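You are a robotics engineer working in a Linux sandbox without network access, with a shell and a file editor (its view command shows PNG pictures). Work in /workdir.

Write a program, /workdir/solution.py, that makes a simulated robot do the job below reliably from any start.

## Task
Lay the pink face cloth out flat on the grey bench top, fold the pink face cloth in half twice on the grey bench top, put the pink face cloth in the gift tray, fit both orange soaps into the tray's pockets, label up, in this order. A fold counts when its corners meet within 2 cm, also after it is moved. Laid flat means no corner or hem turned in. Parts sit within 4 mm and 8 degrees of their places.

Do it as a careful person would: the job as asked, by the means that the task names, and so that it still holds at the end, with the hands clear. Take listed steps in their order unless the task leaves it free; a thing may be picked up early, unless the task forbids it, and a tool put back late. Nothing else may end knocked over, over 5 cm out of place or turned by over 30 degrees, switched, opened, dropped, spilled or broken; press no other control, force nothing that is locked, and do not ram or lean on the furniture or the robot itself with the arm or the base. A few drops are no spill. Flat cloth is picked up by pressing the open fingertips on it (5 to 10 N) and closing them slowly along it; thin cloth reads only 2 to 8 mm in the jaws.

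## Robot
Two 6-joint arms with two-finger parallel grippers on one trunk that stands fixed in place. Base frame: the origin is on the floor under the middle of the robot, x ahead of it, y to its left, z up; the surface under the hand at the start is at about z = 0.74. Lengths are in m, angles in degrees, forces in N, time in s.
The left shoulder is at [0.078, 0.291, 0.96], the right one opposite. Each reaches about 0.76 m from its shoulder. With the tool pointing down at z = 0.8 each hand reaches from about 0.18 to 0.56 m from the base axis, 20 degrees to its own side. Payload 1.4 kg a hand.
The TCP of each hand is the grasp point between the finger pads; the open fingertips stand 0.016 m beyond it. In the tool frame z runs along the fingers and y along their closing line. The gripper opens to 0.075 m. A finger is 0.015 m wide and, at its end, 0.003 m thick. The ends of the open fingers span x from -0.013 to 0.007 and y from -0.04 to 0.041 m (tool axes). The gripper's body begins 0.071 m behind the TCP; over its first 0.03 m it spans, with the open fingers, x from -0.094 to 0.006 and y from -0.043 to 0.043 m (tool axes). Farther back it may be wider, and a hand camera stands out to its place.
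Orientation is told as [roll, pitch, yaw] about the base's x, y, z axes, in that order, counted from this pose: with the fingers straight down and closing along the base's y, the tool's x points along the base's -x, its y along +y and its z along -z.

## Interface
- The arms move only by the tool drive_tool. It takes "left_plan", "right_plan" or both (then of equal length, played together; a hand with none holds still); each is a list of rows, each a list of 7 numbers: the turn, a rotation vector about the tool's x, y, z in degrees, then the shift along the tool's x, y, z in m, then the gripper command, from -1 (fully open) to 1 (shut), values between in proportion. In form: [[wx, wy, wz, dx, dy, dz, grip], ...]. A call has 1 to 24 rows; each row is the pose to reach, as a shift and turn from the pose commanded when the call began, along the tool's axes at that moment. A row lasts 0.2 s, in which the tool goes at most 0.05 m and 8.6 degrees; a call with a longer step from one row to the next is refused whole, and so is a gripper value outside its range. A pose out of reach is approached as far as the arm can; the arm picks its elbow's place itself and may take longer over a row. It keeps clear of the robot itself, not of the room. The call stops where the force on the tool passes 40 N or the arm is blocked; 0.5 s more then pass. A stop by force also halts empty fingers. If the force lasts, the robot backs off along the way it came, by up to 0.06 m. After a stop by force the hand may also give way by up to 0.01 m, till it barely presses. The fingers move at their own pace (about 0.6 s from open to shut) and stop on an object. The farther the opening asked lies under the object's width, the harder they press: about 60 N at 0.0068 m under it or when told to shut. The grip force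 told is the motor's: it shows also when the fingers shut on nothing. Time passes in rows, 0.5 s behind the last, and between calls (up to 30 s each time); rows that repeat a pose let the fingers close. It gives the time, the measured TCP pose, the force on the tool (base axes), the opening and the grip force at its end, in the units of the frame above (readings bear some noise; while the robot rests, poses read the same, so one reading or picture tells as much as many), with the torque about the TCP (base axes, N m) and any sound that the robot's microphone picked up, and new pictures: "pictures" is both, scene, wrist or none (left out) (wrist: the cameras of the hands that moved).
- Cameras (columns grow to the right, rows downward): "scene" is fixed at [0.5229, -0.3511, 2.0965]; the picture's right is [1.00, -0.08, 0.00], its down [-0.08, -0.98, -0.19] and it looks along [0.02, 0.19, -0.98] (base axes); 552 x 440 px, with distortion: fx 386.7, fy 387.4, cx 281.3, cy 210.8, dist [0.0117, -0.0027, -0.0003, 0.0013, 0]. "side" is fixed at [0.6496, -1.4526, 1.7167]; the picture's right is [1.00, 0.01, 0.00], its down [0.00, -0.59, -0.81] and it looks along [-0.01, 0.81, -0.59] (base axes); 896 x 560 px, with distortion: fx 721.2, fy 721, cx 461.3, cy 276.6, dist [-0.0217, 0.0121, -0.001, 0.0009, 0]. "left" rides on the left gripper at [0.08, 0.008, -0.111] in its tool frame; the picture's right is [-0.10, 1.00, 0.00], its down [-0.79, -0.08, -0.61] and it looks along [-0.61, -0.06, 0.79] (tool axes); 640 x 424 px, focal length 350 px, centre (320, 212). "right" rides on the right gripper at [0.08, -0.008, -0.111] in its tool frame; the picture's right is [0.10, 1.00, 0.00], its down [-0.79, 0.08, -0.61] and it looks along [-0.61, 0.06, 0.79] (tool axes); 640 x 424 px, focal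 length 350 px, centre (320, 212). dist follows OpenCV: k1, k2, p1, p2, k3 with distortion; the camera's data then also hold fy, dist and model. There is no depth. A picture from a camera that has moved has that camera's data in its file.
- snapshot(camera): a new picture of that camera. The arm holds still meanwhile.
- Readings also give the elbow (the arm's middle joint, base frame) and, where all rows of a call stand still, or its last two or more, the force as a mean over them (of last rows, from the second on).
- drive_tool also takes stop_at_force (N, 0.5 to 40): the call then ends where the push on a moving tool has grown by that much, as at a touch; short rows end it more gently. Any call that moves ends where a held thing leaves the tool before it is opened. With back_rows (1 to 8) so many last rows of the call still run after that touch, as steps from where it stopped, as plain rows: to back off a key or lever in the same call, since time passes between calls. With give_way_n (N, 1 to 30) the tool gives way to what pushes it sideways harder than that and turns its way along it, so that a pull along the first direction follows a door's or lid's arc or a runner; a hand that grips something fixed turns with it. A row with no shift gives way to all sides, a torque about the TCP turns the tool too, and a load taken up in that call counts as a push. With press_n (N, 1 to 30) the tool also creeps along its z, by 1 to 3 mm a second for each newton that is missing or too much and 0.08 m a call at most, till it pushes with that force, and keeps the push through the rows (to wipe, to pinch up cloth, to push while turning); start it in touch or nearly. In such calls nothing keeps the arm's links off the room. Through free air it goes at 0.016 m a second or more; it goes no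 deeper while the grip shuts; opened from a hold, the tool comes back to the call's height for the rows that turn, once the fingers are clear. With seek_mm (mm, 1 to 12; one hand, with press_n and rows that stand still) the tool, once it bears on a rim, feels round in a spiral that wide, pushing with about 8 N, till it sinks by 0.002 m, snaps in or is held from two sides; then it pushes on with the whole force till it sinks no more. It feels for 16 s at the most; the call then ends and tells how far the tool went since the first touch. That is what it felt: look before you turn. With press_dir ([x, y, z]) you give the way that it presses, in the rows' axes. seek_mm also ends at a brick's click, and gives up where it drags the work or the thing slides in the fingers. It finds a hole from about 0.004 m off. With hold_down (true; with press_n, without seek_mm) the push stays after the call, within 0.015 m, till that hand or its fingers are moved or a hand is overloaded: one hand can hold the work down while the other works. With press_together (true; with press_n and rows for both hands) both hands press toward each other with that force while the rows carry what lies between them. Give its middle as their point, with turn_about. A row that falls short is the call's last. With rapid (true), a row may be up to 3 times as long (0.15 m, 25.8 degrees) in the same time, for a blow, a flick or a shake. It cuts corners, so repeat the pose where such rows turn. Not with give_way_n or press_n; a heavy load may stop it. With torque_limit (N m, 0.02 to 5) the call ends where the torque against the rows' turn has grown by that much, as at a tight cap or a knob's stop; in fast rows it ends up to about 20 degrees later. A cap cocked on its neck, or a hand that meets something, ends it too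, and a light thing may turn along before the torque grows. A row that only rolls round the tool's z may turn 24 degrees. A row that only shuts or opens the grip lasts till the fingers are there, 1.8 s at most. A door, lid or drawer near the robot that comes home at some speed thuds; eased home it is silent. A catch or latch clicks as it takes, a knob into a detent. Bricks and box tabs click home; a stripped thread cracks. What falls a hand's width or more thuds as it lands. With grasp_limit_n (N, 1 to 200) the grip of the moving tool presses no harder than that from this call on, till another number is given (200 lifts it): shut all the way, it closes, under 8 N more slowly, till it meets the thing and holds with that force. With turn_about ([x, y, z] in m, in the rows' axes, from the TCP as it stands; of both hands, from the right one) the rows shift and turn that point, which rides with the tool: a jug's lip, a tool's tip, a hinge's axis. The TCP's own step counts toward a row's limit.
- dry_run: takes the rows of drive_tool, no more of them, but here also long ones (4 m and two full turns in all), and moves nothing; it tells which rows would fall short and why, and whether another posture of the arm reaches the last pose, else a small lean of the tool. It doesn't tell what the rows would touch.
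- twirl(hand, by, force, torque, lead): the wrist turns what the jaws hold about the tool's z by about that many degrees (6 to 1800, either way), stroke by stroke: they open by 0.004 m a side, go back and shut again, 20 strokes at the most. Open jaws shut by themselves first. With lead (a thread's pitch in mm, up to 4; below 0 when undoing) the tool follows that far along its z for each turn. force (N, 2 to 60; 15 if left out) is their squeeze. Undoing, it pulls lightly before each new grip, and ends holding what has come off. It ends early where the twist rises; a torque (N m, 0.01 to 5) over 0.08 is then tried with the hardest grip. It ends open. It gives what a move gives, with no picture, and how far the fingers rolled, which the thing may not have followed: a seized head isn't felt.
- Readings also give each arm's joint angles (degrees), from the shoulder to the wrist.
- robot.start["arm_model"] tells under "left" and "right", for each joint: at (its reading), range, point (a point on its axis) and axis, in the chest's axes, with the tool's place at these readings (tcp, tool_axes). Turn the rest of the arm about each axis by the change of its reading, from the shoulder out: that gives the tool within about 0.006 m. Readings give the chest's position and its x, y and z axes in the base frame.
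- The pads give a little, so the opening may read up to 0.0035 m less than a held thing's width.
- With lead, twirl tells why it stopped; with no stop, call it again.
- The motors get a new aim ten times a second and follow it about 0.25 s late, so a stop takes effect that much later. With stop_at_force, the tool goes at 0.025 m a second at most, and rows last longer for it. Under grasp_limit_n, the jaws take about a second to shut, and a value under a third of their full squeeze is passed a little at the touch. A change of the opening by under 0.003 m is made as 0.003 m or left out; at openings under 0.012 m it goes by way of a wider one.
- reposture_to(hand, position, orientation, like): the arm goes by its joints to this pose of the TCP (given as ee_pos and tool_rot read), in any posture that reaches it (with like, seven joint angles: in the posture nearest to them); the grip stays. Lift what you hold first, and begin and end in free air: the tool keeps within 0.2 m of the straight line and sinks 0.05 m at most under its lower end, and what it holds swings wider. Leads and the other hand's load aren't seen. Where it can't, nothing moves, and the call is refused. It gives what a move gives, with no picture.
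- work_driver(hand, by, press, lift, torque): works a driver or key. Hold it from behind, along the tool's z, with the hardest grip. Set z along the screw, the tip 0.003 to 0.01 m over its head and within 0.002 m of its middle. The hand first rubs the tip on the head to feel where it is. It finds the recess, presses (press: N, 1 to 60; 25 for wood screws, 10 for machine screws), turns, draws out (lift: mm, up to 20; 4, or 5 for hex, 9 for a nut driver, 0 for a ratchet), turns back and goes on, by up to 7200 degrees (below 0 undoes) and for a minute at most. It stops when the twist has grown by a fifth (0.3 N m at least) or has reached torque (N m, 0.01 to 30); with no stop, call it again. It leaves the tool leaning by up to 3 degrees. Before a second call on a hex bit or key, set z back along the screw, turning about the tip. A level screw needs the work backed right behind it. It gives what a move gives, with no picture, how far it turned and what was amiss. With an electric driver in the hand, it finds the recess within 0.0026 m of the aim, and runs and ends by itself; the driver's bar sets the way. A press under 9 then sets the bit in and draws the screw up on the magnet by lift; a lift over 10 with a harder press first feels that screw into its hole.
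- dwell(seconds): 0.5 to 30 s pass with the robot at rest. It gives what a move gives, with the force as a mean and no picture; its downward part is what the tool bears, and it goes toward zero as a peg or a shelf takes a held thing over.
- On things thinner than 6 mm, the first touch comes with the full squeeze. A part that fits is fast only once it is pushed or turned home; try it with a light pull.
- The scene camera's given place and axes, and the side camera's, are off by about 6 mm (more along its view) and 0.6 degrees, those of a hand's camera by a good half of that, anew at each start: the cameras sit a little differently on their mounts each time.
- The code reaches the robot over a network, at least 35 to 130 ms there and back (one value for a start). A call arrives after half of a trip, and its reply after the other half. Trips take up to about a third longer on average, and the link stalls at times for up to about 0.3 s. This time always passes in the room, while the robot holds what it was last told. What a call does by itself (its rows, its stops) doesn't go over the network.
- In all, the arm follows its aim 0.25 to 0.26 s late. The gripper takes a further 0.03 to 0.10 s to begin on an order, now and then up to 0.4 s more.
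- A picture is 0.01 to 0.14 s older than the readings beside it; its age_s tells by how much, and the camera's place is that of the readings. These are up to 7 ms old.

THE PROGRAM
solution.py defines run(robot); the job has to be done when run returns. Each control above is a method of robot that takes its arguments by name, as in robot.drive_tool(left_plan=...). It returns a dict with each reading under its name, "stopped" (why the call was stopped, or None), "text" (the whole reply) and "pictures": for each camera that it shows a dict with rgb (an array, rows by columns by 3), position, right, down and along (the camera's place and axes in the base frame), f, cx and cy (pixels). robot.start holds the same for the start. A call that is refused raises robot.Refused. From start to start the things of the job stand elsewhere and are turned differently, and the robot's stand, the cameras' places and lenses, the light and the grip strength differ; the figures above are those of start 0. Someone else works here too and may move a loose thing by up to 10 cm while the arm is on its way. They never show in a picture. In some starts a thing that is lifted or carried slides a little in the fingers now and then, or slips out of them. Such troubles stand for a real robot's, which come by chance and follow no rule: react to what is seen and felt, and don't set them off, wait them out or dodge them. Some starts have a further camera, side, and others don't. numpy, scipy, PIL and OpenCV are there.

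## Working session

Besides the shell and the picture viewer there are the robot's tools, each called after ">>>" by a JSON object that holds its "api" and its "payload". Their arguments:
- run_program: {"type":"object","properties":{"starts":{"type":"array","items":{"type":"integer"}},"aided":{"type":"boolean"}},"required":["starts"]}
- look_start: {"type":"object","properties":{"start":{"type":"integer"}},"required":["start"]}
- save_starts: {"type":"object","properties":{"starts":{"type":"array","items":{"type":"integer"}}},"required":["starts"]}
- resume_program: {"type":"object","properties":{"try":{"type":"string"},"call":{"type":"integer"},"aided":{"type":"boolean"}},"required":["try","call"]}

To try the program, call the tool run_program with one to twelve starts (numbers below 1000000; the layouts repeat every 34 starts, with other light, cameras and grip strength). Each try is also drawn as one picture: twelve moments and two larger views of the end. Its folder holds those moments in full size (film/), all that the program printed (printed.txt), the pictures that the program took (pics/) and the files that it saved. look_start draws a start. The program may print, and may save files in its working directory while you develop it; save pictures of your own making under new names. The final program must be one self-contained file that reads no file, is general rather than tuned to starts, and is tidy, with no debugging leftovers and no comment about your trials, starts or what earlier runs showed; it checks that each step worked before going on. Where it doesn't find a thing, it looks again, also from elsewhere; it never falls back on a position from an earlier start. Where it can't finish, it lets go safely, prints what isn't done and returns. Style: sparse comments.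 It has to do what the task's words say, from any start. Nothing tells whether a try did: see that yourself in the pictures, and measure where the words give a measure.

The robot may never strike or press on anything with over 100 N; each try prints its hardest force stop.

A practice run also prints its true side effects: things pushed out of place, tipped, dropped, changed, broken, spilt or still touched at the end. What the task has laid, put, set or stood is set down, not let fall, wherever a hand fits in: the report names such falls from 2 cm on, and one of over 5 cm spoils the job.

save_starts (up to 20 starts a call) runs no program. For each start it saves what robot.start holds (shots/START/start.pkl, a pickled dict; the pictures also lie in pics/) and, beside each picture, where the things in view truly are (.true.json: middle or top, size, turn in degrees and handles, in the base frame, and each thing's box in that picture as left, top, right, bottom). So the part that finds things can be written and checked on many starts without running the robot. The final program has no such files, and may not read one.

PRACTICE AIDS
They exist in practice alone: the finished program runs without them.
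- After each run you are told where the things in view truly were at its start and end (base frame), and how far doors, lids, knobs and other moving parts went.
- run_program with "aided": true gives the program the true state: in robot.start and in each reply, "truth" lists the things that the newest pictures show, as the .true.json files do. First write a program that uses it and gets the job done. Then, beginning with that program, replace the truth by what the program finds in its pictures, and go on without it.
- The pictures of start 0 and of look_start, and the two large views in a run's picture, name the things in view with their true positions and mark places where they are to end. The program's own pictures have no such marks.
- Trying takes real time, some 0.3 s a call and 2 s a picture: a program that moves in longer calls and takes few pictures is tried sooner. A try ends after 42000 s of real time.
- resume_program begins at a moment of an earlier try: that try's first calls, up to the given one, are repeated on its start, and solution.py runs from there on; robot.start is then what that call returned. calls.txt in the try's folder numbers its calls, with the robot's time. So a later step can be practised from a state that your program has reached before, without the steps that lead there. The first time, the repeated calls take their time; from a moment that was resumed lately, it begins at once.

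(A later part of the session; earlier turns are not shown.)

```bash
cd /workdir; cat src/e_cloth.py
```

```text
# ---------------------------------------------------------------- the cloth

# The height of the cloth's silhouette by its layers; 3 stands for a heap.
EDGE = {1: 0.003, 2: 0.013, 3: 0.009, 4: 0.02}
BED_LEVEL = TRAY[2] + BED[2]
# The packet hangs by its open corner, so it is drawn down along its diagonal: (to the spine, to its left, up).
DESCENT = ((0.06, 0.038, 0.18), (0.06, 0.038, 0.13), (0.053, 0.035, 0.1), (0.034, 0.02, 0.069),
           (0.012, 0.007, 0.046), (0, 0, 0.032), (0, 0, 0.024))


class Spot:
    """A pinch at `at`, steered by the outline's point `mark`.

    At an edge, one finger pins the cloth there while the other sweeps the edge `inward` against it;
    the hand leans as it closes, so that the sweeping finger stays `step` below the pinning one.
    """

    def __init__(self, at, mark, R, inward=None, step=0.0, trim=0.0):
        self.at, self.mark, self.R, self.inward, self.step, self.trim = at, mark, R, inward, step, trim

    def pads(self, pose, width):
        """The ends of the pinning and of the sweeping finger."""
        p, R = pose
        half = width / 2 * R[:, 1] * np.sign(R[:2, 1] @ self.inward)
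        return tips(p, R) + half, tips(p, R) - half

    def stop(self, width, height, rock=0.0):
        """The fingertips' middle at an opening, with the lower one at a height, and the orientation."""
        if self.inward is None:
            return self.at, height, width, self.R
        lean = self.trim + math.asin(min((self.step + rock) / max(width, 0.016), 0.64))
        R = turn_of(-lean * np.r_[left_of(self.inward), 0]) @ self.R
        back = width / 2 * R[:2, 1] * np.sign(R[:2, 1] @ self.inward)
        return self.at - back, height + width / 2 * abs(R[2, 1]), width, R


def pair_of_grasps(places, options, room):
    """The cheapest orientations for both hands that keep them apart: (cost, orientations), or None."""
    left, right = (options[h][:50] for h in HANDS)
    for cost, *turns in sorted(((a[0] + b[0], a[1], b[1]) for a in left for b in right), key=lambda p: p[0]):
        if gap_between(*[(over(places[h], 0, R), R) for h, R in zip(HANDS, turns)]) > room:
            return cost, dict(zip(HANDS, turns))
    return None


def swing_of(point, centre, to):
    """How far the cloth turns, like a trailer, when it is dragged by a point, and how much it may buckle."""
    angle = wrap(bearing(centre - point) - bearing(point - to))
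    left = math.atan(math.tan(math.radians(angle / 2)) * math.exp(-norm(to - point) / 0.25))
    return 2 * math.degrees(left) - angle, max(abs(angle) - 65, 0)


def landing(tray, turn, off):
    """Where a pinch, `off` the packet's middle, ends on the tray's bed, and the way to the packet's spine."""
    trail, bed = heading(bearing(tray[1][:, 0]) + turn), points_of(tray, BED)[:2]
    bed = bed + 0.008 * left_of(unit(bed - base_of('right')[:2]))
    return bed + (off[0] - 0.007) * trail + (off[1] - 0.007) * left_of(trail), trail


def levelled(pose, pivot):
    """A pose that a hand camera saw, rid of the hand's own unknown lean about a point."""
    Q = turn_of(np.cross(pose[1][:, 2], UP))
    return pivot + Q @ (pose[0] - pivot), Q @ pose[1]


class Cloth:
    def __init__(self, rig):
        self.rig = rig
        self.shift = {h: np.zeros(2) for h in HANDS}
        # How much too high each hand reads its height: roughly, and on top of that at the last exact pinch.
        self.lift, self.floor = dict.fromkeys(HANDS, 0.0), dict.fromkeys(HANDS, 0.0)
        self.sighted = set()
        self.tried, self.doubled = [], []
        self.tray, self.gap = None, None
        self.near = np.array([0.31, 0.15])
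        self.ahead = np.array([1.0, 0.0])
        self.spine = left_of(self.ahead)

    def place(self, x, y):
        """A point of the work area, counted from the middle of its near side."""
        return self.near + x * self.ahead + y * left_of(self.ahead)

    def look(self):
        """The cloth's outline, with the hands out of the way; also keeps the work area clear of the tray."""
        self.tray = self.rig.search(find_tray, 'the tray')
        outline = self.rig.search(find_cloth, 'the cloth')
        edge = points_of(self.tray, CUBE * TRAY)[:, 1].max()
        if edge > 0.24:
            raise Failed('the tray takes up the part of the bench that both hands reach')
        self.near[1] = np.clip(edge + 0.2, 0.15, 0.26)
        dev_outline(outline)  #DEV
        return outline

    def sight(self, hand, points, mark, radius=0.035, search=0.04, z=0.003):
        """Update where this hand finds what an outline shows; returns the change, or None."""
        change = match_outline(self.rig.hand_view(hand), points + self.shift[hand], mark + self.shift[hand],
                               radius, search if hand in self.sighted else 0.07, z + self.lift[hand])
        log('  sight', hand, None if change is None else (change * 1000).round(), (self.shift[hand] * 1000).round(), DBG.pop('match', ''))  #DEV
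        if change is not None:
            self.shift[hand] = self.shift[hand] + change
            self.sighted.add(hand)
            for other in set(HANDS) - self.sighted:
                self.shift[other] = 0.7 * self.shift[hand]
        return change

    def paths(self, ways, turns=None):
        """Poses that take the fingertips through stops (xy, height, opening, orientation), the wrists leaning apart."""
        paths = {h: [] for h in ways}
        for stops in zip(*ways.values()):
            axis = np.r_[left_of(unit(stops[0][0] - stops[-1][0])), 0]
            for tilt in np.radians(np.arange(0, 25, 2)):
                poses = [leaning(h, stop[0] + self.shift[h], stop[1] + self.lift[h],
                                 turn_of(SIGN[h] * tilt * axis) @ (stop[3] if len(stop) > 3 else turns[h]))
                         for h, stop in zip(ways, stops)]
                if len(poses) < 2 or gap_between(*poses) > 0.028:
                    break
            for hand, pose, stop in zip(ways, poses, stops):
                paths[hand].append((*pose, stop[2] if len(stop) > 2 else None))
        return paths

    def hover(self, shape, spots, width, layers, radius=0.035):
        """Bring the open fingers over the spots as the hands' own cameras see them."""
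        rig, height = self.rig, 0.014 + 0.005 * layers

        def above(z):
            return self.paths({h: [s.stop(width, z)] for h, s in spots.items()})

        high = {h: path[0][:2] for h, path in above(height + 0.055).items()}
        if not rig.travel(high, width, then=above(height + 0.022), hold=1, pictures='wrist'):
            return False
        for look in range(3):
            changes = [self.sight(h, shape, s.mark, radius, z=EDGE[layers]) for h, s in spots.items()]
            if any(c is None for c in changes):
                self.shift, self.sighted = {h: np.zeros(2) for h in HANDS}, set()
                return False
            if look and max(map(norm, changes)) < 0.008:
                break
            if not rig.move(above(height), step=0.012, hold=1, check=True):
                return False
            rig.settle(list(spots), 0.003, 2)
            rig.stay(list(spots), pictures='wrist')
        return True

    def gauge(self, hand, shape, spot, layers):
        """Note the point of the cloth on which the inner finger has come down; returns how far it is off."""
        p, R = self.rig.pose(hand)
        pad = spot.pads((p, R), self.rig.width(hand))[0]
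        level = pad[2] + min(0.007 * R[2, 0], -0.013 * R[2, 0]) - BENCH - self.lift[hand]
        self.floor[hand] = level - 0.0015 * layers
        change = self.sight(hand, shape, spot.mark, 0.022, 0.02, level + EDGE[layers] - EDGE[1])
        if change is not None and layers > 1:
            # The finger's dent bends the edges ahead, so only the nearest one is trusted.
            self.shift[hand] = self.shift[hand] - change + (change @ spot.inward) * spot.inward
        off, spot.at = pad[:2] - self.shift[hand] - spot.at, pad[:2] - self.shift[hand]
        log(f'  gauge {hand[0]} in={off @ spot.inward * 1000:.1f} side={off @ left_of(spot.inward) * 1000:.1f} level={level * 1000:.1f}')  #DEV
        return off

    def is_level(self, hands, width):
        """Learn at what height the fingertips meet the bench; True if that is about where they were meant to."""
        errors = {}
        for hand in hands:
            p, R = self.rig.pose(hand)
            errors[hand] = tips(p, R)[2] - width / 2 * abs(R[2, 1]) - BENCH - self.lift[hand] - 0.0025
            self.lift[hand] = np.clip(self.lift[hand] + errors[hand], -0.02, 0.025)
            log('  level' if abs(errors[hand]) < 0.007 else 'NOTE level', hand, round(1000 * errors[hand], 1), round(1000 * self.lift[hand], 1))  #DEV
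        return max(map(abs, errors.values())) < 0.007

    def pinch(self, shape, spots, width, layers=1, exact=False, push=6.0, level=0.0):
        """Pinch the cloth at the spots; False if it is not there or not caught."""
        rig = self.rig

        def close(hands, widths, lift=0.0, rock=0.0, **options):
            paths = self.paths({h: [s.stop(w, level + lift + 0.001, rock) for w in widths] for h, s in spots.items()})
            return rig.move({h: paths[h] for h in hands}, **options)

        def touch(start, rock, **options):
            close(spots, [width], start + 0.003, rock, step=0.008)
            close(spots, [width], 0.0, rock, step=0.002, push=4.0, hold=2, **options)
            dev_show(rig, list(spots), 'touch')  #DEV

        def heights(finger):
            return {h: s.pads(rig.pose(h), width)[finger][2] for h, s in spots.items()}

        for tries in range(3):
            if not self.hover(shape, spots, width, layers):
                return False
            if layers == 3:
                break
            touch(0.003, 0.007 * exact)
            if tries == 2 or self.is_level(spots, width):
                break
            rig.rise(spots, 0.06)
        if exact:
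            bench, clear = heights(1), 0.01 + 0.005 * layers
            for tries in range(3):
                shifts, wanted = dict(self.shift), {h: s.at for h, s in spots.items()}
                close(spots, [width], clear, -0.005, step=0.012)
                touch(0.003 * layers, -0.005, pictures='wrist')
                cloth = heights(0)
                offs = {h: self.gauge(h, shape, s, layers) for h, s in spots.items()}
                if tries == 2 or all(abs(offs[h] @ s.inward) < 0.005 and norm(offs[h]) < 0.01 for h, s in spots.items()):
                    break
                log('NOTE again')  #DEV
                close(spots, [width], clear, -0.005, step=0.012)
                for hand, spot in spots.items():
                    spot.at, self.shift[hand] = wanted[hand], shifts[hand] - 0.8 * offs[hand]
            bias = 0.001 if layers < 4 else -0.003
            if layers == 4: bias = VAR.get('bias', bias)  #DEV
            for hand, spot in spots.items():
                spot.trim = np.clip(cloth[hand] - bench[hand] - spot.step - bias, -0.005, 0.005) / width
                log(f'  LEVEL {hand[0]} layers={layers} bench={(bench[hand] - BENCH) * 1000:.1f} step={(cloth[hand] - bench[hand]) * 1000:.1f} trim={math.degrees(spot.trim):.1f}')  #DEV
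        elif layers == 3 and not close(spots, [width], step=0.008):
            return False
        # Small changes of the opening get lost, so the last one is large.
        widths = [*np.linspace(width, 0.013, math.ceil((width - 0.013) / 0.0045) + 1), 0.0012 * exact]
        if not close(spots, widths, push=push, hold=3):
            close(spots, [0], push=push, hold=2)
        dev_show(rig, list(spots), 'pinch')  #DEV
        slack = [h for h in spots if rig.squeeze(h) < 5]
        if slack:
            close(slack, [0.008, 0], push=push, hold=3)
            dev_show(rig, slack, 'regrip')  #DEV
        return all(rig.width(h) > 0.001 for h in spots)

    def carry(self, ways, turns=None, step=0.02, **options):
        """Take the fingertips through their stops; False if the cloth is lost on the way."""
        done = self.rig.move(self.paths(ways, turns), step=step, check=True, **options)
        dev_show(self.rig, list(ways), 'carry')  #DEV
        return done and all(self.rig.width(h) > 0.0008 for h in ways)

    def let_go(self):
        """Bring whatever is held down to the bench, open and lift off."""
        rig, width = self.rig, 0.045
        paths = {}
        for hand in HANDS:
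            p, R = rig.arms[hand].goal
            if tips(p, R)[2] > BENCH + 0.045 and 0.0008 < rig.width(hand) < 0.025:
                paths[hand] = [(*leaning(hand, tips(p, R)[:2], 0.04, R), None)]
        if paths:
            rig.move(paths)
        poses = {h: rig.arms[h].goal for h in HANDS if rig.arms[h].width < 0.025}
        if poses:
            rig.move({h: [(p + f * width / 2 * abs(R[2, 1]) * UP, R, f * width) for f in (0.3, 0.65, 1)]
                      for h, (p, R) in poses.items()}, hold=1)
        rig.rise(HANDS, 0.1)

    def attempt(self, step, *details):
        """Make a step, let go whatever comes of it, and look again."""
        if NOW[0] > VAR['cap']: raise TimeoutError  #DEV
        try:
            step(*details)
        except (Failed, self.rig.robot.Refused) as why:
            print(f'A step was cut short: {why}')
            log('NOTE cut short', why)  #DEV
        self.let_go()
        return self.look()

    # Spreading

    def staleness(self, xy):
        return sum(norm(xy - old) < 0.03 for old in self.tried[-10:] + 4 * self.doubled)

    def hems(self, outline):
        """Pairs of corners that may be the ends of one hem: (doubt, corner, next corner), the likeliest first."""
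        corners = [c for c in outline.corners if sum(norm(c.xy - old) < 0.045 for old in self.doubled) < 2]
        found = []
        for i, a in enumerate(corners):
            for b in (corners[(i + k) % len(corners)] for k in (1, 2, 3)[:len(corners) - 1]):
                length = norm(b.xy - a.xy)
                doubt = (abs(length - CLOTH) + outline.bulge(a, b)
                         + 0.002 * (max(a.angle - 100, 0) + max(b.angle - 100, 0)))
                if doubt < 0.065 and length < CLOTH + 0.02:
                    found.append((1000 * doubt + 5 * (self.staleness(a.xy) + self.staleness(b.xy)), a, b))
        return sorted(found, key=lambda f: f[0])

    def lay_stop(self, hand, x, z):
        return self.place(0.025 + x, SIGN[hand] * (CLOTH / 2 - 0.018)), z

    def hem_holds(self, a, b):
        """Ways for both hands to take a hem by its ends: (cost, spots, orientations at the end)."""
        inward = left_of(unit(b.xy - a.xy))
        for pair, by_edge in itertools.product(((a, b), (b, a)), (True, False)):
            ends, side = dict(zip(HANDS, pair)), unit(pair[0].xy - pair[1].xy)
            square = wrap(bearing(left_of(self.ahead)) - bearing(side))
            if abs(square) > 92:
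                continue
            if by_edge:
                places = {h: c.xy - SIGN[h] * 0.018 * side + 0.012 * inward for h, c in ends.items()}
< truncated lines 290-539 >
...and for taking back what earlier stages have pulled.
        The edges `veer` to the left only on the last leg, where that no longer rolls the crease aslant.
        """
        rig, start, side, ends, pulled = self.rig, dict(self.shift), left_of(way), dict(ends), 0.0

        def approach(*stops, **options):
            return self.carry({h: [(xy - x * way, self.floor[h] + z) for x, z in stops] for h, xy in ends.items()},
                              turns, 0.015, hold=1, **options)

        for stops, search, trust, wanted, gains in stages:
            if not approach(*stops):
                break
            if search < 0.03:
                rig.settle(list(ends), 0.002, 2)
            rig.stay(list(ends), pictures='wrist')
            before = dict(self.shift)
            for hand in ends:
                self.sight(hand, shape, marks[hand], 0.022, search, self.floor[hand] + EDGE[layers] + 0.001)
            seen = np.array([self.shift[h] - start[h] for h in ends])
            # Where the lower layer has swung round, the upper one unrolls aslant.
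            swing = (seen[0] - seen[1]) @ way + 0.021 if len(seen) > 1 else 0.0
            aside = trust * np.clip(seen.mean(0) @ side + 0.22 * swing, -0.025, 0.025)
            log('  ASIDE', round(1000 * swing), (seen @ side * 1000).round(), round(1000 * aside))  #DEV
            for hand, change in zip(ends, seen):
                self.shift[hand] = self.shift[hand] + (aside - change @ side) * side
            spans = self.spans(ends, way, layers) if wanted else None
            if spans is not None and abs(spans - wanted).max() < 0.025:
                lag, moved = spans - wanted, np.mean([self.shift[h] - before[h] for h in ends], 0) @ way
                pull = gains[0] * lag.mean() - moved - gains[2] * pulled
                slant, pulled = gains[1] * np.clip(lag[0] - lag[-1], -0.01, 0.01), pulled + pull
                ends = {h: xy + (pull + SIGN[h] * slant) * way - 0.3 * slant * side for h, xy in ends.items()}
            dev_track('lay', self, *VAR['uv'])  #DEV
        else:
            level, ends = 0.003 + 0.005 * layers, {h: xy + veer * side for h, xy in ends.items()}
            pins = {h: Spot(xy - 0.003 * way, None, tool(yaw_of(turns[h]), pitch_of(turns[h])), -way)
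                    for h, xy in ends.items()}
            if approach((0.005, 0.018 + 0.008 * layers), (0, 0.004 + 0.008 * layers)):
                dev_phase(self, 'low', layers)  #DEV
                self.carry({h: [(*s.stop(0.006, self.floor[h] + level)[:2], None, s.R)] for h, s in pins.items()},
                           None, 0.008, hold=1)
                dev_phase(self, 'pin', layers)  #DEV
                self.unroll(pins, level, 0.04 + 0.006 * layers, -0.3, 0.03 * (layers == 1))
                self.pat(pins, 0.03 * (layers - 1) * side, 0.008 * layers - 0.003)
        self.shift = start

    def first_fold(self, outline):
        """Lift the near hem till the rest has slid closer, then lay it on the far hem."""
        log('FOLD1')  #DEV
        quad, u, v = self.frame_of(outline)
        dev_order(quad); VAR['uv'] = u, v  #DEV
        spots = self.near_corners(outline)
        if not self.pinch(quad, spots, 0.048, exact=True):
            return
        slid, ends = quad - 0.115 * u, {}
        marks, turns = dict(zip(HANDS, slid[:1:-1])), {h: s.R for h, s in spots.items()}
        for hand, spot in spots.items():
            grip = spot.at - spot.mark
            short = grip @ u + 0.0022 + 0.0058 * SIGN[hand]
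            # The upper layer is set off to the right, as the inner layers creep out in the second fold.
            ends[hand] = marks[hand] - short * u + (grip @ v - 0.0103) * v
            log('BITE', hand, round(1000 * grip @ u), round(1000 * grip @ v), self.rig.width(hand))  #DEV
        if self.carry({h: [(s.at + 0.003 * u, 0.03), (s.at - 0.04 * u, 0.145)] for h, s in spots.items()}, turns):
            self.lay_on(slid, marks, ends, turns, u, 1,
                        [([(0.101, 0.085), (0.091, 0.06)], 0.06, 0.4, None, None),
                         ([(0.062, 0.075), (0.04, 0.068)], 0.04, 0.9, (0.1314, 0.1356), (1.3, 0.25, 0)),
                         ([(0.04, 0.068)], 0.03, 0.95, (0.1309, 0.1336), (1.2, 0.25, 0)),
                         ([(0.022, 0.055), (0.015, 0.044)], 0.02, 0.95, (0.1259, 0.1256), (0.6, 0.5, 0)),
                         ([(0.012, 0.04)], 0.02, 0.95, (0.1254, 0.1246), (1.3, 0.25, 0.42))], -0.014)

    def drift(self, quad, u, v, R):
        """How much farther ahead the left hand finds the first crease at its right end than at its left one."""
        ahead = []
        for corner, inward in ((quad[1], v), (quad[0], -v)):
            spot = Spot(corner + 0.04 * inward + 0.035 * u, corner + 0.035 * inward, R)
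            if not self.hover(quad, {'left': spot}, 0.053, 4, 0.03):
                return 0.0
            ahead.append(self.shift['left'] @ u)
        log('DRIFT', round(1000 * (ahead[0] - ahead[1]), 1))  #DEV
        return np.clip(ahead[0] - ahead[1], -0.012, 0.012)

    def second_fold(self, outline, least):
        """Lay the strip's left end on its right one, if the jaws hold a thickness of at `least` that."""
        log('FOLD2')  #DEV
        rig, hand, bite, inset = self.rig, 'left', 0.039, 0.05
        quad, u, v = self.frame_of(outline)
        VAR['uv'] = u, v  #DEV
        left, right = unit(quad[0] - quad[3]), unit(quad[1] - quad[2])
        edge, end = quad[3] + inset * left, quad[2] + inset * right
        turns = self.steady(hand, (edge, bearing(u), 0), (end + bite * v, bearing(u), 0), least=0)
        if not turns:
            return self.slide(quad, self.place(0.09, 0))
        spot = Spot(edge - bite * v, quad[3] + 0.5 * inset * left, turns[0], -v, 0.006)
        drift = self.drift(quad, u, v, turns[0])
        if not self.pinch(quad, {hand: spot}, bite + 0.014, 2, True, push=8.0):
            return
        # The hand keeps its distance from the first crease.
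        crease = unit(quad[0] - quad[1])
        end = spot.at + ((end + edge - 2 * spot.at) @ v + 0.0079) * crease + (0.55 * drift - 0.0025) * u
        rise = [(spot.at + f * (end - spot.at), z) for f, z in ((0.3, 0.085), (0.45, 0.095))]
        if (self.carry({hand: [(spot.at - 0.004 * v, 0.025, None, spot.stop(0, 0)[3])]}) and rig.width(hand) > least
                and self.carry({hand: rise}, {hand: turns[0]}) and rig.width(hand) > least):
            self.lay_on(quad, {hand: quad[2]}, {hand: end}, {hand: turns[1]}, -v, 2,
                        [([(0.062, 0.096)], 0.06, 0.2, None, None),
                         ([(0.042, 0.088), (0.022, 0.07)], 0.04, 0.2, (0.133,), (0.9, 0, 0)),
                         ([(0.011, 0.053)], 0.02, 0.2, (0.124,), (1.0, 0, 0))])
        else:
            log('NOTE thin', rig.width(hand))  #DEV
            # The lower layer is slipping out: draw the end back taut and let it settle.
            self.carry({hand: [(spot.at + 0.008 * v, 0.04, None, turns[0])]})
            self.carry({hand: [(spot.at + 0.02 * v, 0.04, 0.04), (spot.at + 0.035 * v, 0.05, 0.06)]},
                       {hand: turns[0]}, 0.008)

    # Stowing

    def slide(self, quad, to):
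        """Press the open fingers on the folded cloth and shift it as a whole."""
        log('SLIDE', quad.mean(0), to)  #DEV
        at = quad.mean(0)
        for hand in sorted(HANDS, key=lambda h: norm(at - base_of(h)[:2])):
            yaw = bearing(at - base_of(hand)[:2])
            turns = self.steady(hand, (at, yaw, 0), (to, yaw, 0))
            if turns:
                break
        else:
            raise Failed('the folded cloth is out of reach')
        turn = {hand: turns[0]}
        if (self.hover(quad, {hand: Spot(at, at, turns[0])}, 0.056, 4, 0.07)
                and self.carry({hand: [(at, 0.012)]}, turn, 0.01)
                and self.carry({hand: [(at, 0.009)]}, turn, push=5.0, hold=1)):
            self.carry({hand: [(to, 0.009)]}, turn, 0.01, push=5.0, hold=1)

    def in_tray(self, points):
        return (points - self.tray[0][:2]) @ self.tray[1][:2, :2]

    def overhang(self, points):
        """How far the points reach beyond the tray's bed."""
        return abs(self.in_tray(points) - BED[:2]).max() - HALF_BED

    def stow_plan(self, at, inward, off):
        """How best to pinch the packet at a place and land it: (orientation, turn in the tray), or None."""
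        hand, plans, yaw = 'right', [], bearing(inward) - 90
        poses = (at - 0.025 * inward, yaw, 8), (at, yaw, 40)
        for turn in (0, 90, 180, 270):
            end, trail = landing(self.tray, turn, off)
            azimuth, final = bearing(end - base_of(hand)[:2]), bearing(trail) - 90
            if abs(wrap(final - azimuth)) < 100:
                both = self.steady(hand, *poses, (end, final, 35), (end + 0.06 * trail, final, 40),
                                   (end - 0.025 * trail, final, 10), least=-4)
                turns = both or self.steady(hand, *poses, least=-4)
                if turns:
                    pitch = pitch_of(turns[0])
                    plans.append((abs(pitch) + 50 * (not both) + 0.1 * abs(wrap(final - yaw)), tool(yaw, pitch), turn))
        log('  plans', [(round(c), round(pitch_of(R)), t) for c, R, t in plans])  #DEV
        return min(plans, key=lambda p: p[0])[1:] if plans else None

    def stow(self, outline, least):
        """Scoop the packet up beside its open corner and draw it down into the tray."""
        log('STOW')  #DEV
        rig, hand, bite = self.rig, 'right', 0.054
        quad, u, v = self.frame_of(outline, self.spine)
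        at, axes = quad[1] + 0.02 * unit(quad[0] - quad[1]) + bite * u, np.array([u, v])
        plan = self.stow_plan(at, u, axes @ (at - quad.mean(0)))
        if not plan:
            return self.slide(quad, self.place(0.06, -0.07))
        R, turn = plan
        spot = Spot(at, quad[1] + 0.02 * v, R, u, 0.012)

        def goal(tray):
            end, trail = landing(tray, turn, axes @ (spot.at - quad.mean(0)))
            return Spot(end, None, rz(math.radians(bearing(trail) - bearing(u))) @ R, trail, 0.008, spot.trim)

        def down(*stops, **options):
            return self.carry({hand: [(end.at + x * end.inward + y * left_of(end.inward),
                                       self.floor[hand] + BED_LEVEL + z, None,
                                       end.stop(0, 0, 0.004 * (z > 0.03))[3]) for x, y, z in stops]}, **options)

        # The tray is sighted by the hand that is to land the packet, while its view is still free.
        end = goal(self.tray)
        above = self.paths({hand: [((end.at + points_of(self.tray, BED)[:2]) / 2, 0.13)]}, {hand: end.R})
        rig.travel({hand: above[hand][0][:2]}, 0.06, hold=1, pictures='wrist')
        shift = np.r_[self.shift[hand], 0]
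        seen = sight_tray(rig.hand_view(hand), (self.tray[0] + shift, self.tray[1]), 0.8)
        seen = seen and levelled(seen, tips(*rig.pose(hand)))
        log('  tray', None if seen is None else (seen[0] - self.tray[0] - shift) * 1000, DBG); DBG.clear()  #DEV
        if not self.pinch(quad, {hand: spot}, bite + 0.018, 4, True, 8.0):
            return
        rig.stay([hand], pictures='wrist'); dev_state('held', u, v)  #DEV
        if rig.width(hand) < least:
            log('NOTE thin', rig.width(hand))  #DEV
            return self.unroll({hand: spot}, 0.013, bite + 0.012)
        end = goal(self.tray if seen is None else (seen[0] - np.r_[self.shift[hand], 0], seen[1]))
        if not (self.carry({hand: [(spot.at + x * u, z) for x, z in ((0.005, 0.045), (0.025, 0.095), (0.03, 0.18))]},
                           {hand: spot.stop(0, 0)[3]})
                and down(DESCENT[0], step=0.025, hold=1)):
            return
        now = follow_tray(rig.fixed_view(), self.tray)
        log('  tray now', None if now is None else (now[0] - self.tray[0]) * 1000, DBG); DBG.clear()  #DEV
        if now is not None:
            log('NOTE tray moved', now[0] - self.tray[0])  #DEV
            end = goal(now)
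            down(DESCENT[0], step=0.025, hold=1)
        if VAR.get('watch'): return VAR['watch'](self, down, end, bite)  #DEV
        if down(*DESCENT[1:-2], step=0.012) and down(*DESCENT[-2:], step=0.01, hold=1):
            self.spine = end.inward
            rig.stay([hand], pictures='wrist'); dev_state('down', self.spine, left_of(self.spine))  #DEV
            # A hand that lags too high would leave the lowest layer buckled.
            lag = np.clip(rig.pose(hand)[0][2] - rig.arms[hand].goal[0][2] - 0.003, 0, 0.008)
            self.unroll({hand: end}, 0.015 + BED_LEVEL - lag, bite + 0.012)
            corner = end.at + self.shift[hand] - 0.04 * end.inward - 0.02 * left_of(end.inward)
            self.gap = corner_gap(rig.hand_view(hand), corner, end.inward, self.lift[hand] + self.floor[hand] + 0.0245)
            log('GAP', self.gap, DBG.pop('gap', None))  #DEV
            VAR['landed'] = end, self.tray if seen is None else (seen[0] - np.r_[self.shift[hand], 0], seen[1])  #DEV

    # The whole

    def fold(self, outline):
        """Fold the flat cloth twice."""
        outline = self.attempt(self.first_fold, outline)
        dev_state('fold1', *VAR['uv'])  #DEV
        for least in (0.0049, 0.0049, 0.0049, 0.003, 0.003):
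            if not outline.is_folded(1, 0.5):
                break
            self.spine = left_of(self.frame_of(outline)[1])
            outline = self.attempt(self.second_fold, outline, least)
            dev_state('fold2', self.spine, left_of(self.spine))  #DEV
        return outline

    def put_in(self, outline):
        """Stow the packet as long as it lies folded on the bench."""
        for least in (0.007, 0.007, 0.007, 0.005, 0.005):
            if not outline.is_folded(0.5, 0.5) or self.touches_tray(outline):
                break
            outline = self.attempt(self.stow, outline, least)
            dev_state('stow', self.spine, left_of(self.spine)); dev_tray(self, outline)  #DEV
        return outline

    def touches_tray(self, outline):
        return (abs(self.in_tray(outline.points)) < TRAY[:2] - 0.004).all(1).any()

    def finish(self):
        """Spread, fold and stow the cloth, beginning anew whenever it comes undone."""
        outline, limits = self.look(), [0.0195, 0.0205, 0.0215]
        limits = VAR.get('limits', limits)  #DEV
        for rounds in range(10):
            outline, self.gap = self.spread(outline, rounds and outline.area < 0.33 * CLOTH ** 2), None
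            outline = self.put_in(self.fold(outline))
            if outline.is_folded(0.5, 0.5) and self.overhang(outline.points) < 0.012:
                if not limits or self.gap and self.gap < limits[0]:
                    return
                print('The corners may not meet: folding again.')
                limits.pop(0)
                outline = self.attempt(self.unpack, outline)
        raise Failed('the cloth does not lie folded in the tray')
```

```bash
cd /workdir; cat src/c_rig.py src/g_run.py src/x31.py src/x38.py src/x53.py
```

```text
# ---------------------------------------------------------------- motion

class Arm:
    """What one arm was told, what it is meant to do, and how it lags."""

    def __init__(self, pose, width):
        self.sent = self.goal = pose
        self.width = width
        self.adrift = False
        self.side = np.zeros(6)
        self.lead = np.array([-FRICTION, FRICTION])
        self.mounts = []
        self.cast = 0.25


class Rig:
    """Moves the hands through absolute poses, leading each joint by its friction."""

    def __init__(self, robot):
        self.robot = robot
        self.reply = robot.start
        self.scene = None, None
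        self.has_side = 'side' in self.reply.get('pictures', {})
        self.arms = {h: Arm(self.pose(h), 0.0 if self.squeeze(h) > 3 else self.width(h)) for h in HANDS}
        for hand in HANDS:
            if hand in self.reply.get('pictures', {}):
                self.hand_view(hand)

    def pose(self, hand):
        R = Rot.from_euler('xyz', self.reply[hand + '_tool_rot'], degrees=True).as_matrix() @ DOWN
        return np.array(self.reply[hand + '_ee_pos'], float), R

    def width(self, hand):
        return self.reply[hand + '_width']

    def squeeze(self, hand):
        return self.reply[hand + '_finger_force']

    def aims(self, hand, poses, push):
        arm = self.arms[hand]
        before, aims = inverse(hand, *arm.goal), []
        for p, R, width in poses:
            q = inverse(hand, p, R)
            if q is not None and before is not None:
                arm.side = np.clip(arm.side + (q - before) / math.radians(0.25), -1, 1)
                lead = arm.lead.mean(0) + arm.side * (arm.lead[1] - arm.lead[0]) / 2
                if push:
                    lead = lead - push * forward(hand, q)[2][2] / STIFFNESS
                p, R, _ = forward(hand, q + lead)
            aims.append((p, R, width))
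            before = q
        return aims

    @staticmethod
    def subdivide(starts, paths, step, degrees):
        rows, now = {h: [] for h in paths}, dict(starts)
        for stops in zip(*paths.values()):
            legs, count = {}, 1
            for hand, stop in zip(paths, stops):
                p0, R0, w0 = now[hand]
                now[hand] = p, R, w = [old if new is None else new for old, new in zip(now[hand], stop)]
                legs[hand] = p0, R0, w0, p - p0, turn_between(R0, R), w - w0
                count = max(count, math.ceil(norm(p - p0) / step - 1e-6),
                            math.ceil(math.degrees(norm(legs[hand][4])) / degrees - 1e-6))
            for hand, (p0, R0, w0, dp, dr, dw) in legs.items():
                rows[hand] += [(p0 + f * dp, R0 @ turn_of(f * dr), w0 + f * dw)
                               for f in np.arange(1, count + 1) / count]
        return rows

    def plans(self, rows):
        plans = {}
        for hand, poses in rows.items():
            (p0, R0), before = self.arms[hand].sent, np.zeros(3)
            plan = plans[hand + '_plan'] = []
            for p, R, width in poses:
                turn = np.degrees(turn_between(R0, R))
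                before = min((turn, turn - 360 * unit(turn)), key=lambda t: norm(t - before))
                plan.append(np.r_[before, R0.T @ (p - p0), np.clip(round(1 - 2 * width / SPAN, 4), -1, 1)].tolist())
        return plans

    def feasible(self, rows):
        sparse = {h: r[::-math.ceil(len(r) / 24)][::-1] for h, r in rows.items()}
        text = self.robot.dry_run(**self.plans(sparse))['text']
        if 'fall short' in text: log('  | DRY', text[:200])  #DEV
        return 'fall short' not in text

    def move(self, paths, step=0.03, push=0.0, hold=0, check=False, pictures=None, **options):
        """Play paths of (position, orientation, opening), None keeping a value; True if not cut short."""
        arms = {h: self.arms[h] for h in paths}
        sides = {h: a.side for h, a in arms.items()}
        pace = 3 if options.get('rapid') else 1
        poses = self.subdivide({h: (*a.goal, a.width) for h, a in arms.items()}, paths, step, 7.5 * pace)
        aims = {h: self.aims(h, poses[h], push) for h in arms}
        rows = self.subdivide({h: (*a.sent, a.width) for h, a in arms.items()}, aims, 0.049 * pace, 8.4 * pace)
        if check and not self.feasible(rows):
            for hand, arm in arms.items():
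                arm.side = sides[hand]
            return False
        rows = {h: r + r[-1:] * hold for h, r in rows.items()}
        left = len(next(iter(rows.values())))
        while left:
            done = min(left, 24)
            extra = {'pictures': pictures} if pictures and done == left else {}
            self.reply = self.robot.drive_tool(**self.plans({h: r[:done] for h, r in rows.items()}),
                                               **options, **extra)
            dev_reply(self.reply)  #DEV
            short = re.findall(r'out of reach.*?row (\d+).*?short by ([\d.]+) m', self.reply['text'])
            if short:
                done = min(int(row) for row, _ in short)
            for hand, arm in arms.items():
                *arm.sent, arm.width = rows[hand][done - 1]
                arm.adrift |= bool(short)
            if self.reply['stopped'] or any(float(by) > 0.003 for _, by in short):
                for hand, arm in arms.items():
                    arm.goal, arm.side = self.pose(hand), np.zeros(6)
                    if self.reply['stopped']:
                        arm.sent, arm.adrift = arm.goal, True
                return False
            rows, left = {h: r[done:] for h, r in rows.items()}, left - done
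        for hand, arm in arms.items():
            arm.goal = poses[hand][-1][:2]
        return True

    def stay(self, hands, rows=1, **options):
        return self.move({h: [(None, None, None)] * rows for h in hands}, **options)

    def grip(self, hands, width, **options):
        return self.move({h: [(None, None, width)] for h in hands}, **options)

    def travel(self, goals, width=None, then=None, **options):
        """Go to poses through free air along the joints' own arcs, and on through `then`."""
        paths = {}
        for hand, goal in goals.items():
            q0, q1 = inverse(hand, *self.arms[hand].goal), inverse(hand, *goal)
            paths[hand] = [(*goal, width)] if q0 is None else (q0, q1)
        count = 1
        for hand, ends in paths.items():
            if len(ends) == 2:
                (p0, R0), (p1, R1) = self.arms[hand].goal, goals[hand]
                count = max(count, math.ceil(norm(p1 - p0) / 0.037),
                            math.ceil(math.degrees(norm(turn_between(R0, R1))) / 7))
        for hand, ends in paths.items():
            if len(ends) == 2:
                floor = min(self.arms[hand].goal[0][2], goals[hand][0][2])
                steps = [forward(hand, ends[0] + (ends[1] - ends[0]) * k / count)[:2] for k in range(1, count + 1)]
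                paths[hand] = [(np.r_[p[:2], max(p[2], floor)], R, width) for p, R in steps]
            else:
                paths[hand] = ends * count
            paths[hand] += then[hand] if then else []
        return self.move(paths, step=0.044, check=True, **options)

    def settle(self, hands, within=0.002, tries=3, **options):
        """Work off what the joints' friction has left of the error."""
        for _ in range(tries):
            astray = []
            for hand in hands:
                arm, now = self.arms[hand], self.pose(hand)
                if norm(now[0] - arm.goal[0]) < within and norm(turn_between(now[1], arm.goal[1])) < 0.02:
                    continue
                wanted, reached = inverse(hand, *arm.goal), inverse(hand, *now)
                if wanted is None or reached is None:
                    continue
                astray.append(hand)
                for j, error in enumerate(wanted - reached):
                    if abs(error) > math.radians(0.07):
                        if abs(arm.side[j]) > 0.9:
                            arm.lead[int(arm.side[j] > 0), j] += 0.9 * error
                        arm.side[j] = math.copysign(1, error)
                arm.lead = np.clip(arm.lead, np.array([-FRICTION, FRICTION]) - 0.025,
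                                   np.array([-FRICTION, FRICTION]) + 0.025)
            if not astray:
                break
            self.stay(hands, 2, **options)

    def rise(self, hands, height, width=None):
        """Straight up until the fingertips are that high."""
        paths = {}
        for hand in hands:
            p, R = self.arms[hand].goal
            end = tips(p, R)
            if end[2] < BENCH + height - 0.002:
                paths[hand] = [(*leaning(hand, end[:2], height, R), width)]
        return self.move(paths) if paths else True

    def park(self, hands=HANDS):
        """Out of the way at the sides, with open fingers."""
        goals = {}
        for hand in hands:
            R = tool(55 * SIGN[hand])
            goal = over((0.21, 0.53 * SIGN[hand]), 0.17, R), R
            if norm(self.arms[hand].goal[0] - goal[0]) > 0.01:
                goals[hand] = goal
        self.rise(goals, 0.1)
        if goals and not self.travel(goals, SPAN):
            for hand in goals:
                self.arms[hand].adrift = True
        for hand, (p, R) in goals.items():
            arm = self.arms[hand]
            if arm.adrift:
                rpy = Rot.from_matrix(R @ DOWN).as_euler('xyz', degrees=True)
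                try:
                    self.reply = self.robot.reposture_to(hand=hand, position=p.tolist(), orientation=rpy.tolist())
                except self.robot.Refused:
                    continue
                dev_show(self, hand, 'reposture')  #DEV
                arm.sent = arm.goal = self.pose(hand) if self.reply['stopped'] else (p, R)
                arm.side, arm.adrift = np.zeros(6), False

    def hand_view(self, hand):
        """The hand camera's picture in the last reply, placed by the fingertips that it shows."""
        if hand not in self.reply.get('pictures', {}):
            self.stay([hand], pictures='wrist')
        arm, view = self.arms[hand], View(self.reply['pictures'][hand])
        p, R = self.pose(hand)
        if self.width(hand) > 0.035 and self.squeeze(hand) < 2:
            error = view.mount_error(p, R, self.width(hand))
            if error is not None:
                arm.mounts.append(error)
        if arm.mounts:
            view.at = view.at + R @ np.median(arm.mounts, 0)
        view.hide_gripper(p, R, self.width(hand))
        arm.cast = view.balance(view.seen, arm.cast)
        return view

    def fixed_view(self, camera='scene'):
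        reply = self.robot.snapshot(camera=camera)
        dev_reply(reply)  #DEV
        view = View(reply['pictures'][camera])
        ahead = [[0.3, -0.3, BENCH], [0.75, -0.3, BENCH], [0.75, 0.35, BENCH], [0.3, 0.35, BENCH]]
        region = cv2.fillConvexPoly(np.zeros_like(view.seen), view.pixels(ahead).astype(np.int32), 1)
        view.balance(region)
        return view

    def outlooks(self):
        """Views of the bench: the scene camera's first, then those from elsewhere."""
        self.park()
        if self.scene[0] is not self.reply:
            self.scene = self.reply, self.fixed_view()
        yield self.scene[1]
        yield self.fixed_view()
        if self.has_side:
            yield self.fixed_view('side')
        for y in (0.25, 0.0):
            for hand in HANDS:
                R = tool(0, 55)
                if self.travel({hand: leaning(hand, (0.4, y * SIGN[hand]), 0.4, R)}, hold=1, pictures='wrist'):
                    view = self.hand_view(hand)
                    self.park()
                    yield view

    def search(self, finder, what):
        for view in self.outlooks():
            found = finder(view)
            if found:
                return found
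        raise Failed(f'{what} is not to be seen')


def run(robot):
    rig = Rig(robot)
    cloth = Cloth(rig)
    soaps = Soaps(rig, cloth)
    left = ['folding the cloth and putting it in the tray', 'fitting the soaps']
    try:
        for step in (cloth.finish, soaps.fill):
            step()
            left.pop(0)
    except (Failed, robot.Refused) as why:
        print(f'Not done: {" and ".join(left)} ({why}).')
    try:
        cloth.let_go()
        rig.park()
    except (Failed, robot.Refused) as why:
        print(f'The hands could not be parked ({why}).')
real_run=run
def run(robot):
    dev_reply(robot.start); VAR['cap']=CAP
    try: real_run(robot)
    except Exception: log('  | EXC',traceback.format_exc()[-600:])
    log('END',NOW[0],dev_misfit())
CAP=900
real_run=run
def run(robot):
    dev_reply(robot.start); VAR['cap']=CAP
    Soaps.fill=lambda self:None
    put=Cloth.put_in
    def put_in(self, outline):
        if not outline.is_folded(0.5,0.5): return outline
        VAR['cap']=CAP+80; put(self, outline); raise TimeoutError
    Cloth.put_in=put_in
    try: real_run(robot)
    except TimeoutError: pass
    except Exception: log('  | EXC',traceback.format_exc()[-600:])
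    log('END',NOW[0],dev_misfit())
CAP=240
real_run=run
def run(robot):
    dev_reply(robot.start); VAR['cap']=CAP
    n=[(2,1,2,3)[int(robot.start['pictures']['scene']['position'][0]*1e4)%4]+1]; log('VARIANT',n[0]-1)
    real=shows_label
    def fake(view,soap):
        out=real(view,soap); n[0]-=1
        return False if n[0]>=0 else True if n[0]==-1 else out
    globals()['shows_label']=fake
    try: real_run(robot)
    except Exception: log('  | EXC',traceback.format_exc()[-600:])
    log('END',NOW[0],dev_misfit())
CAP=900
```

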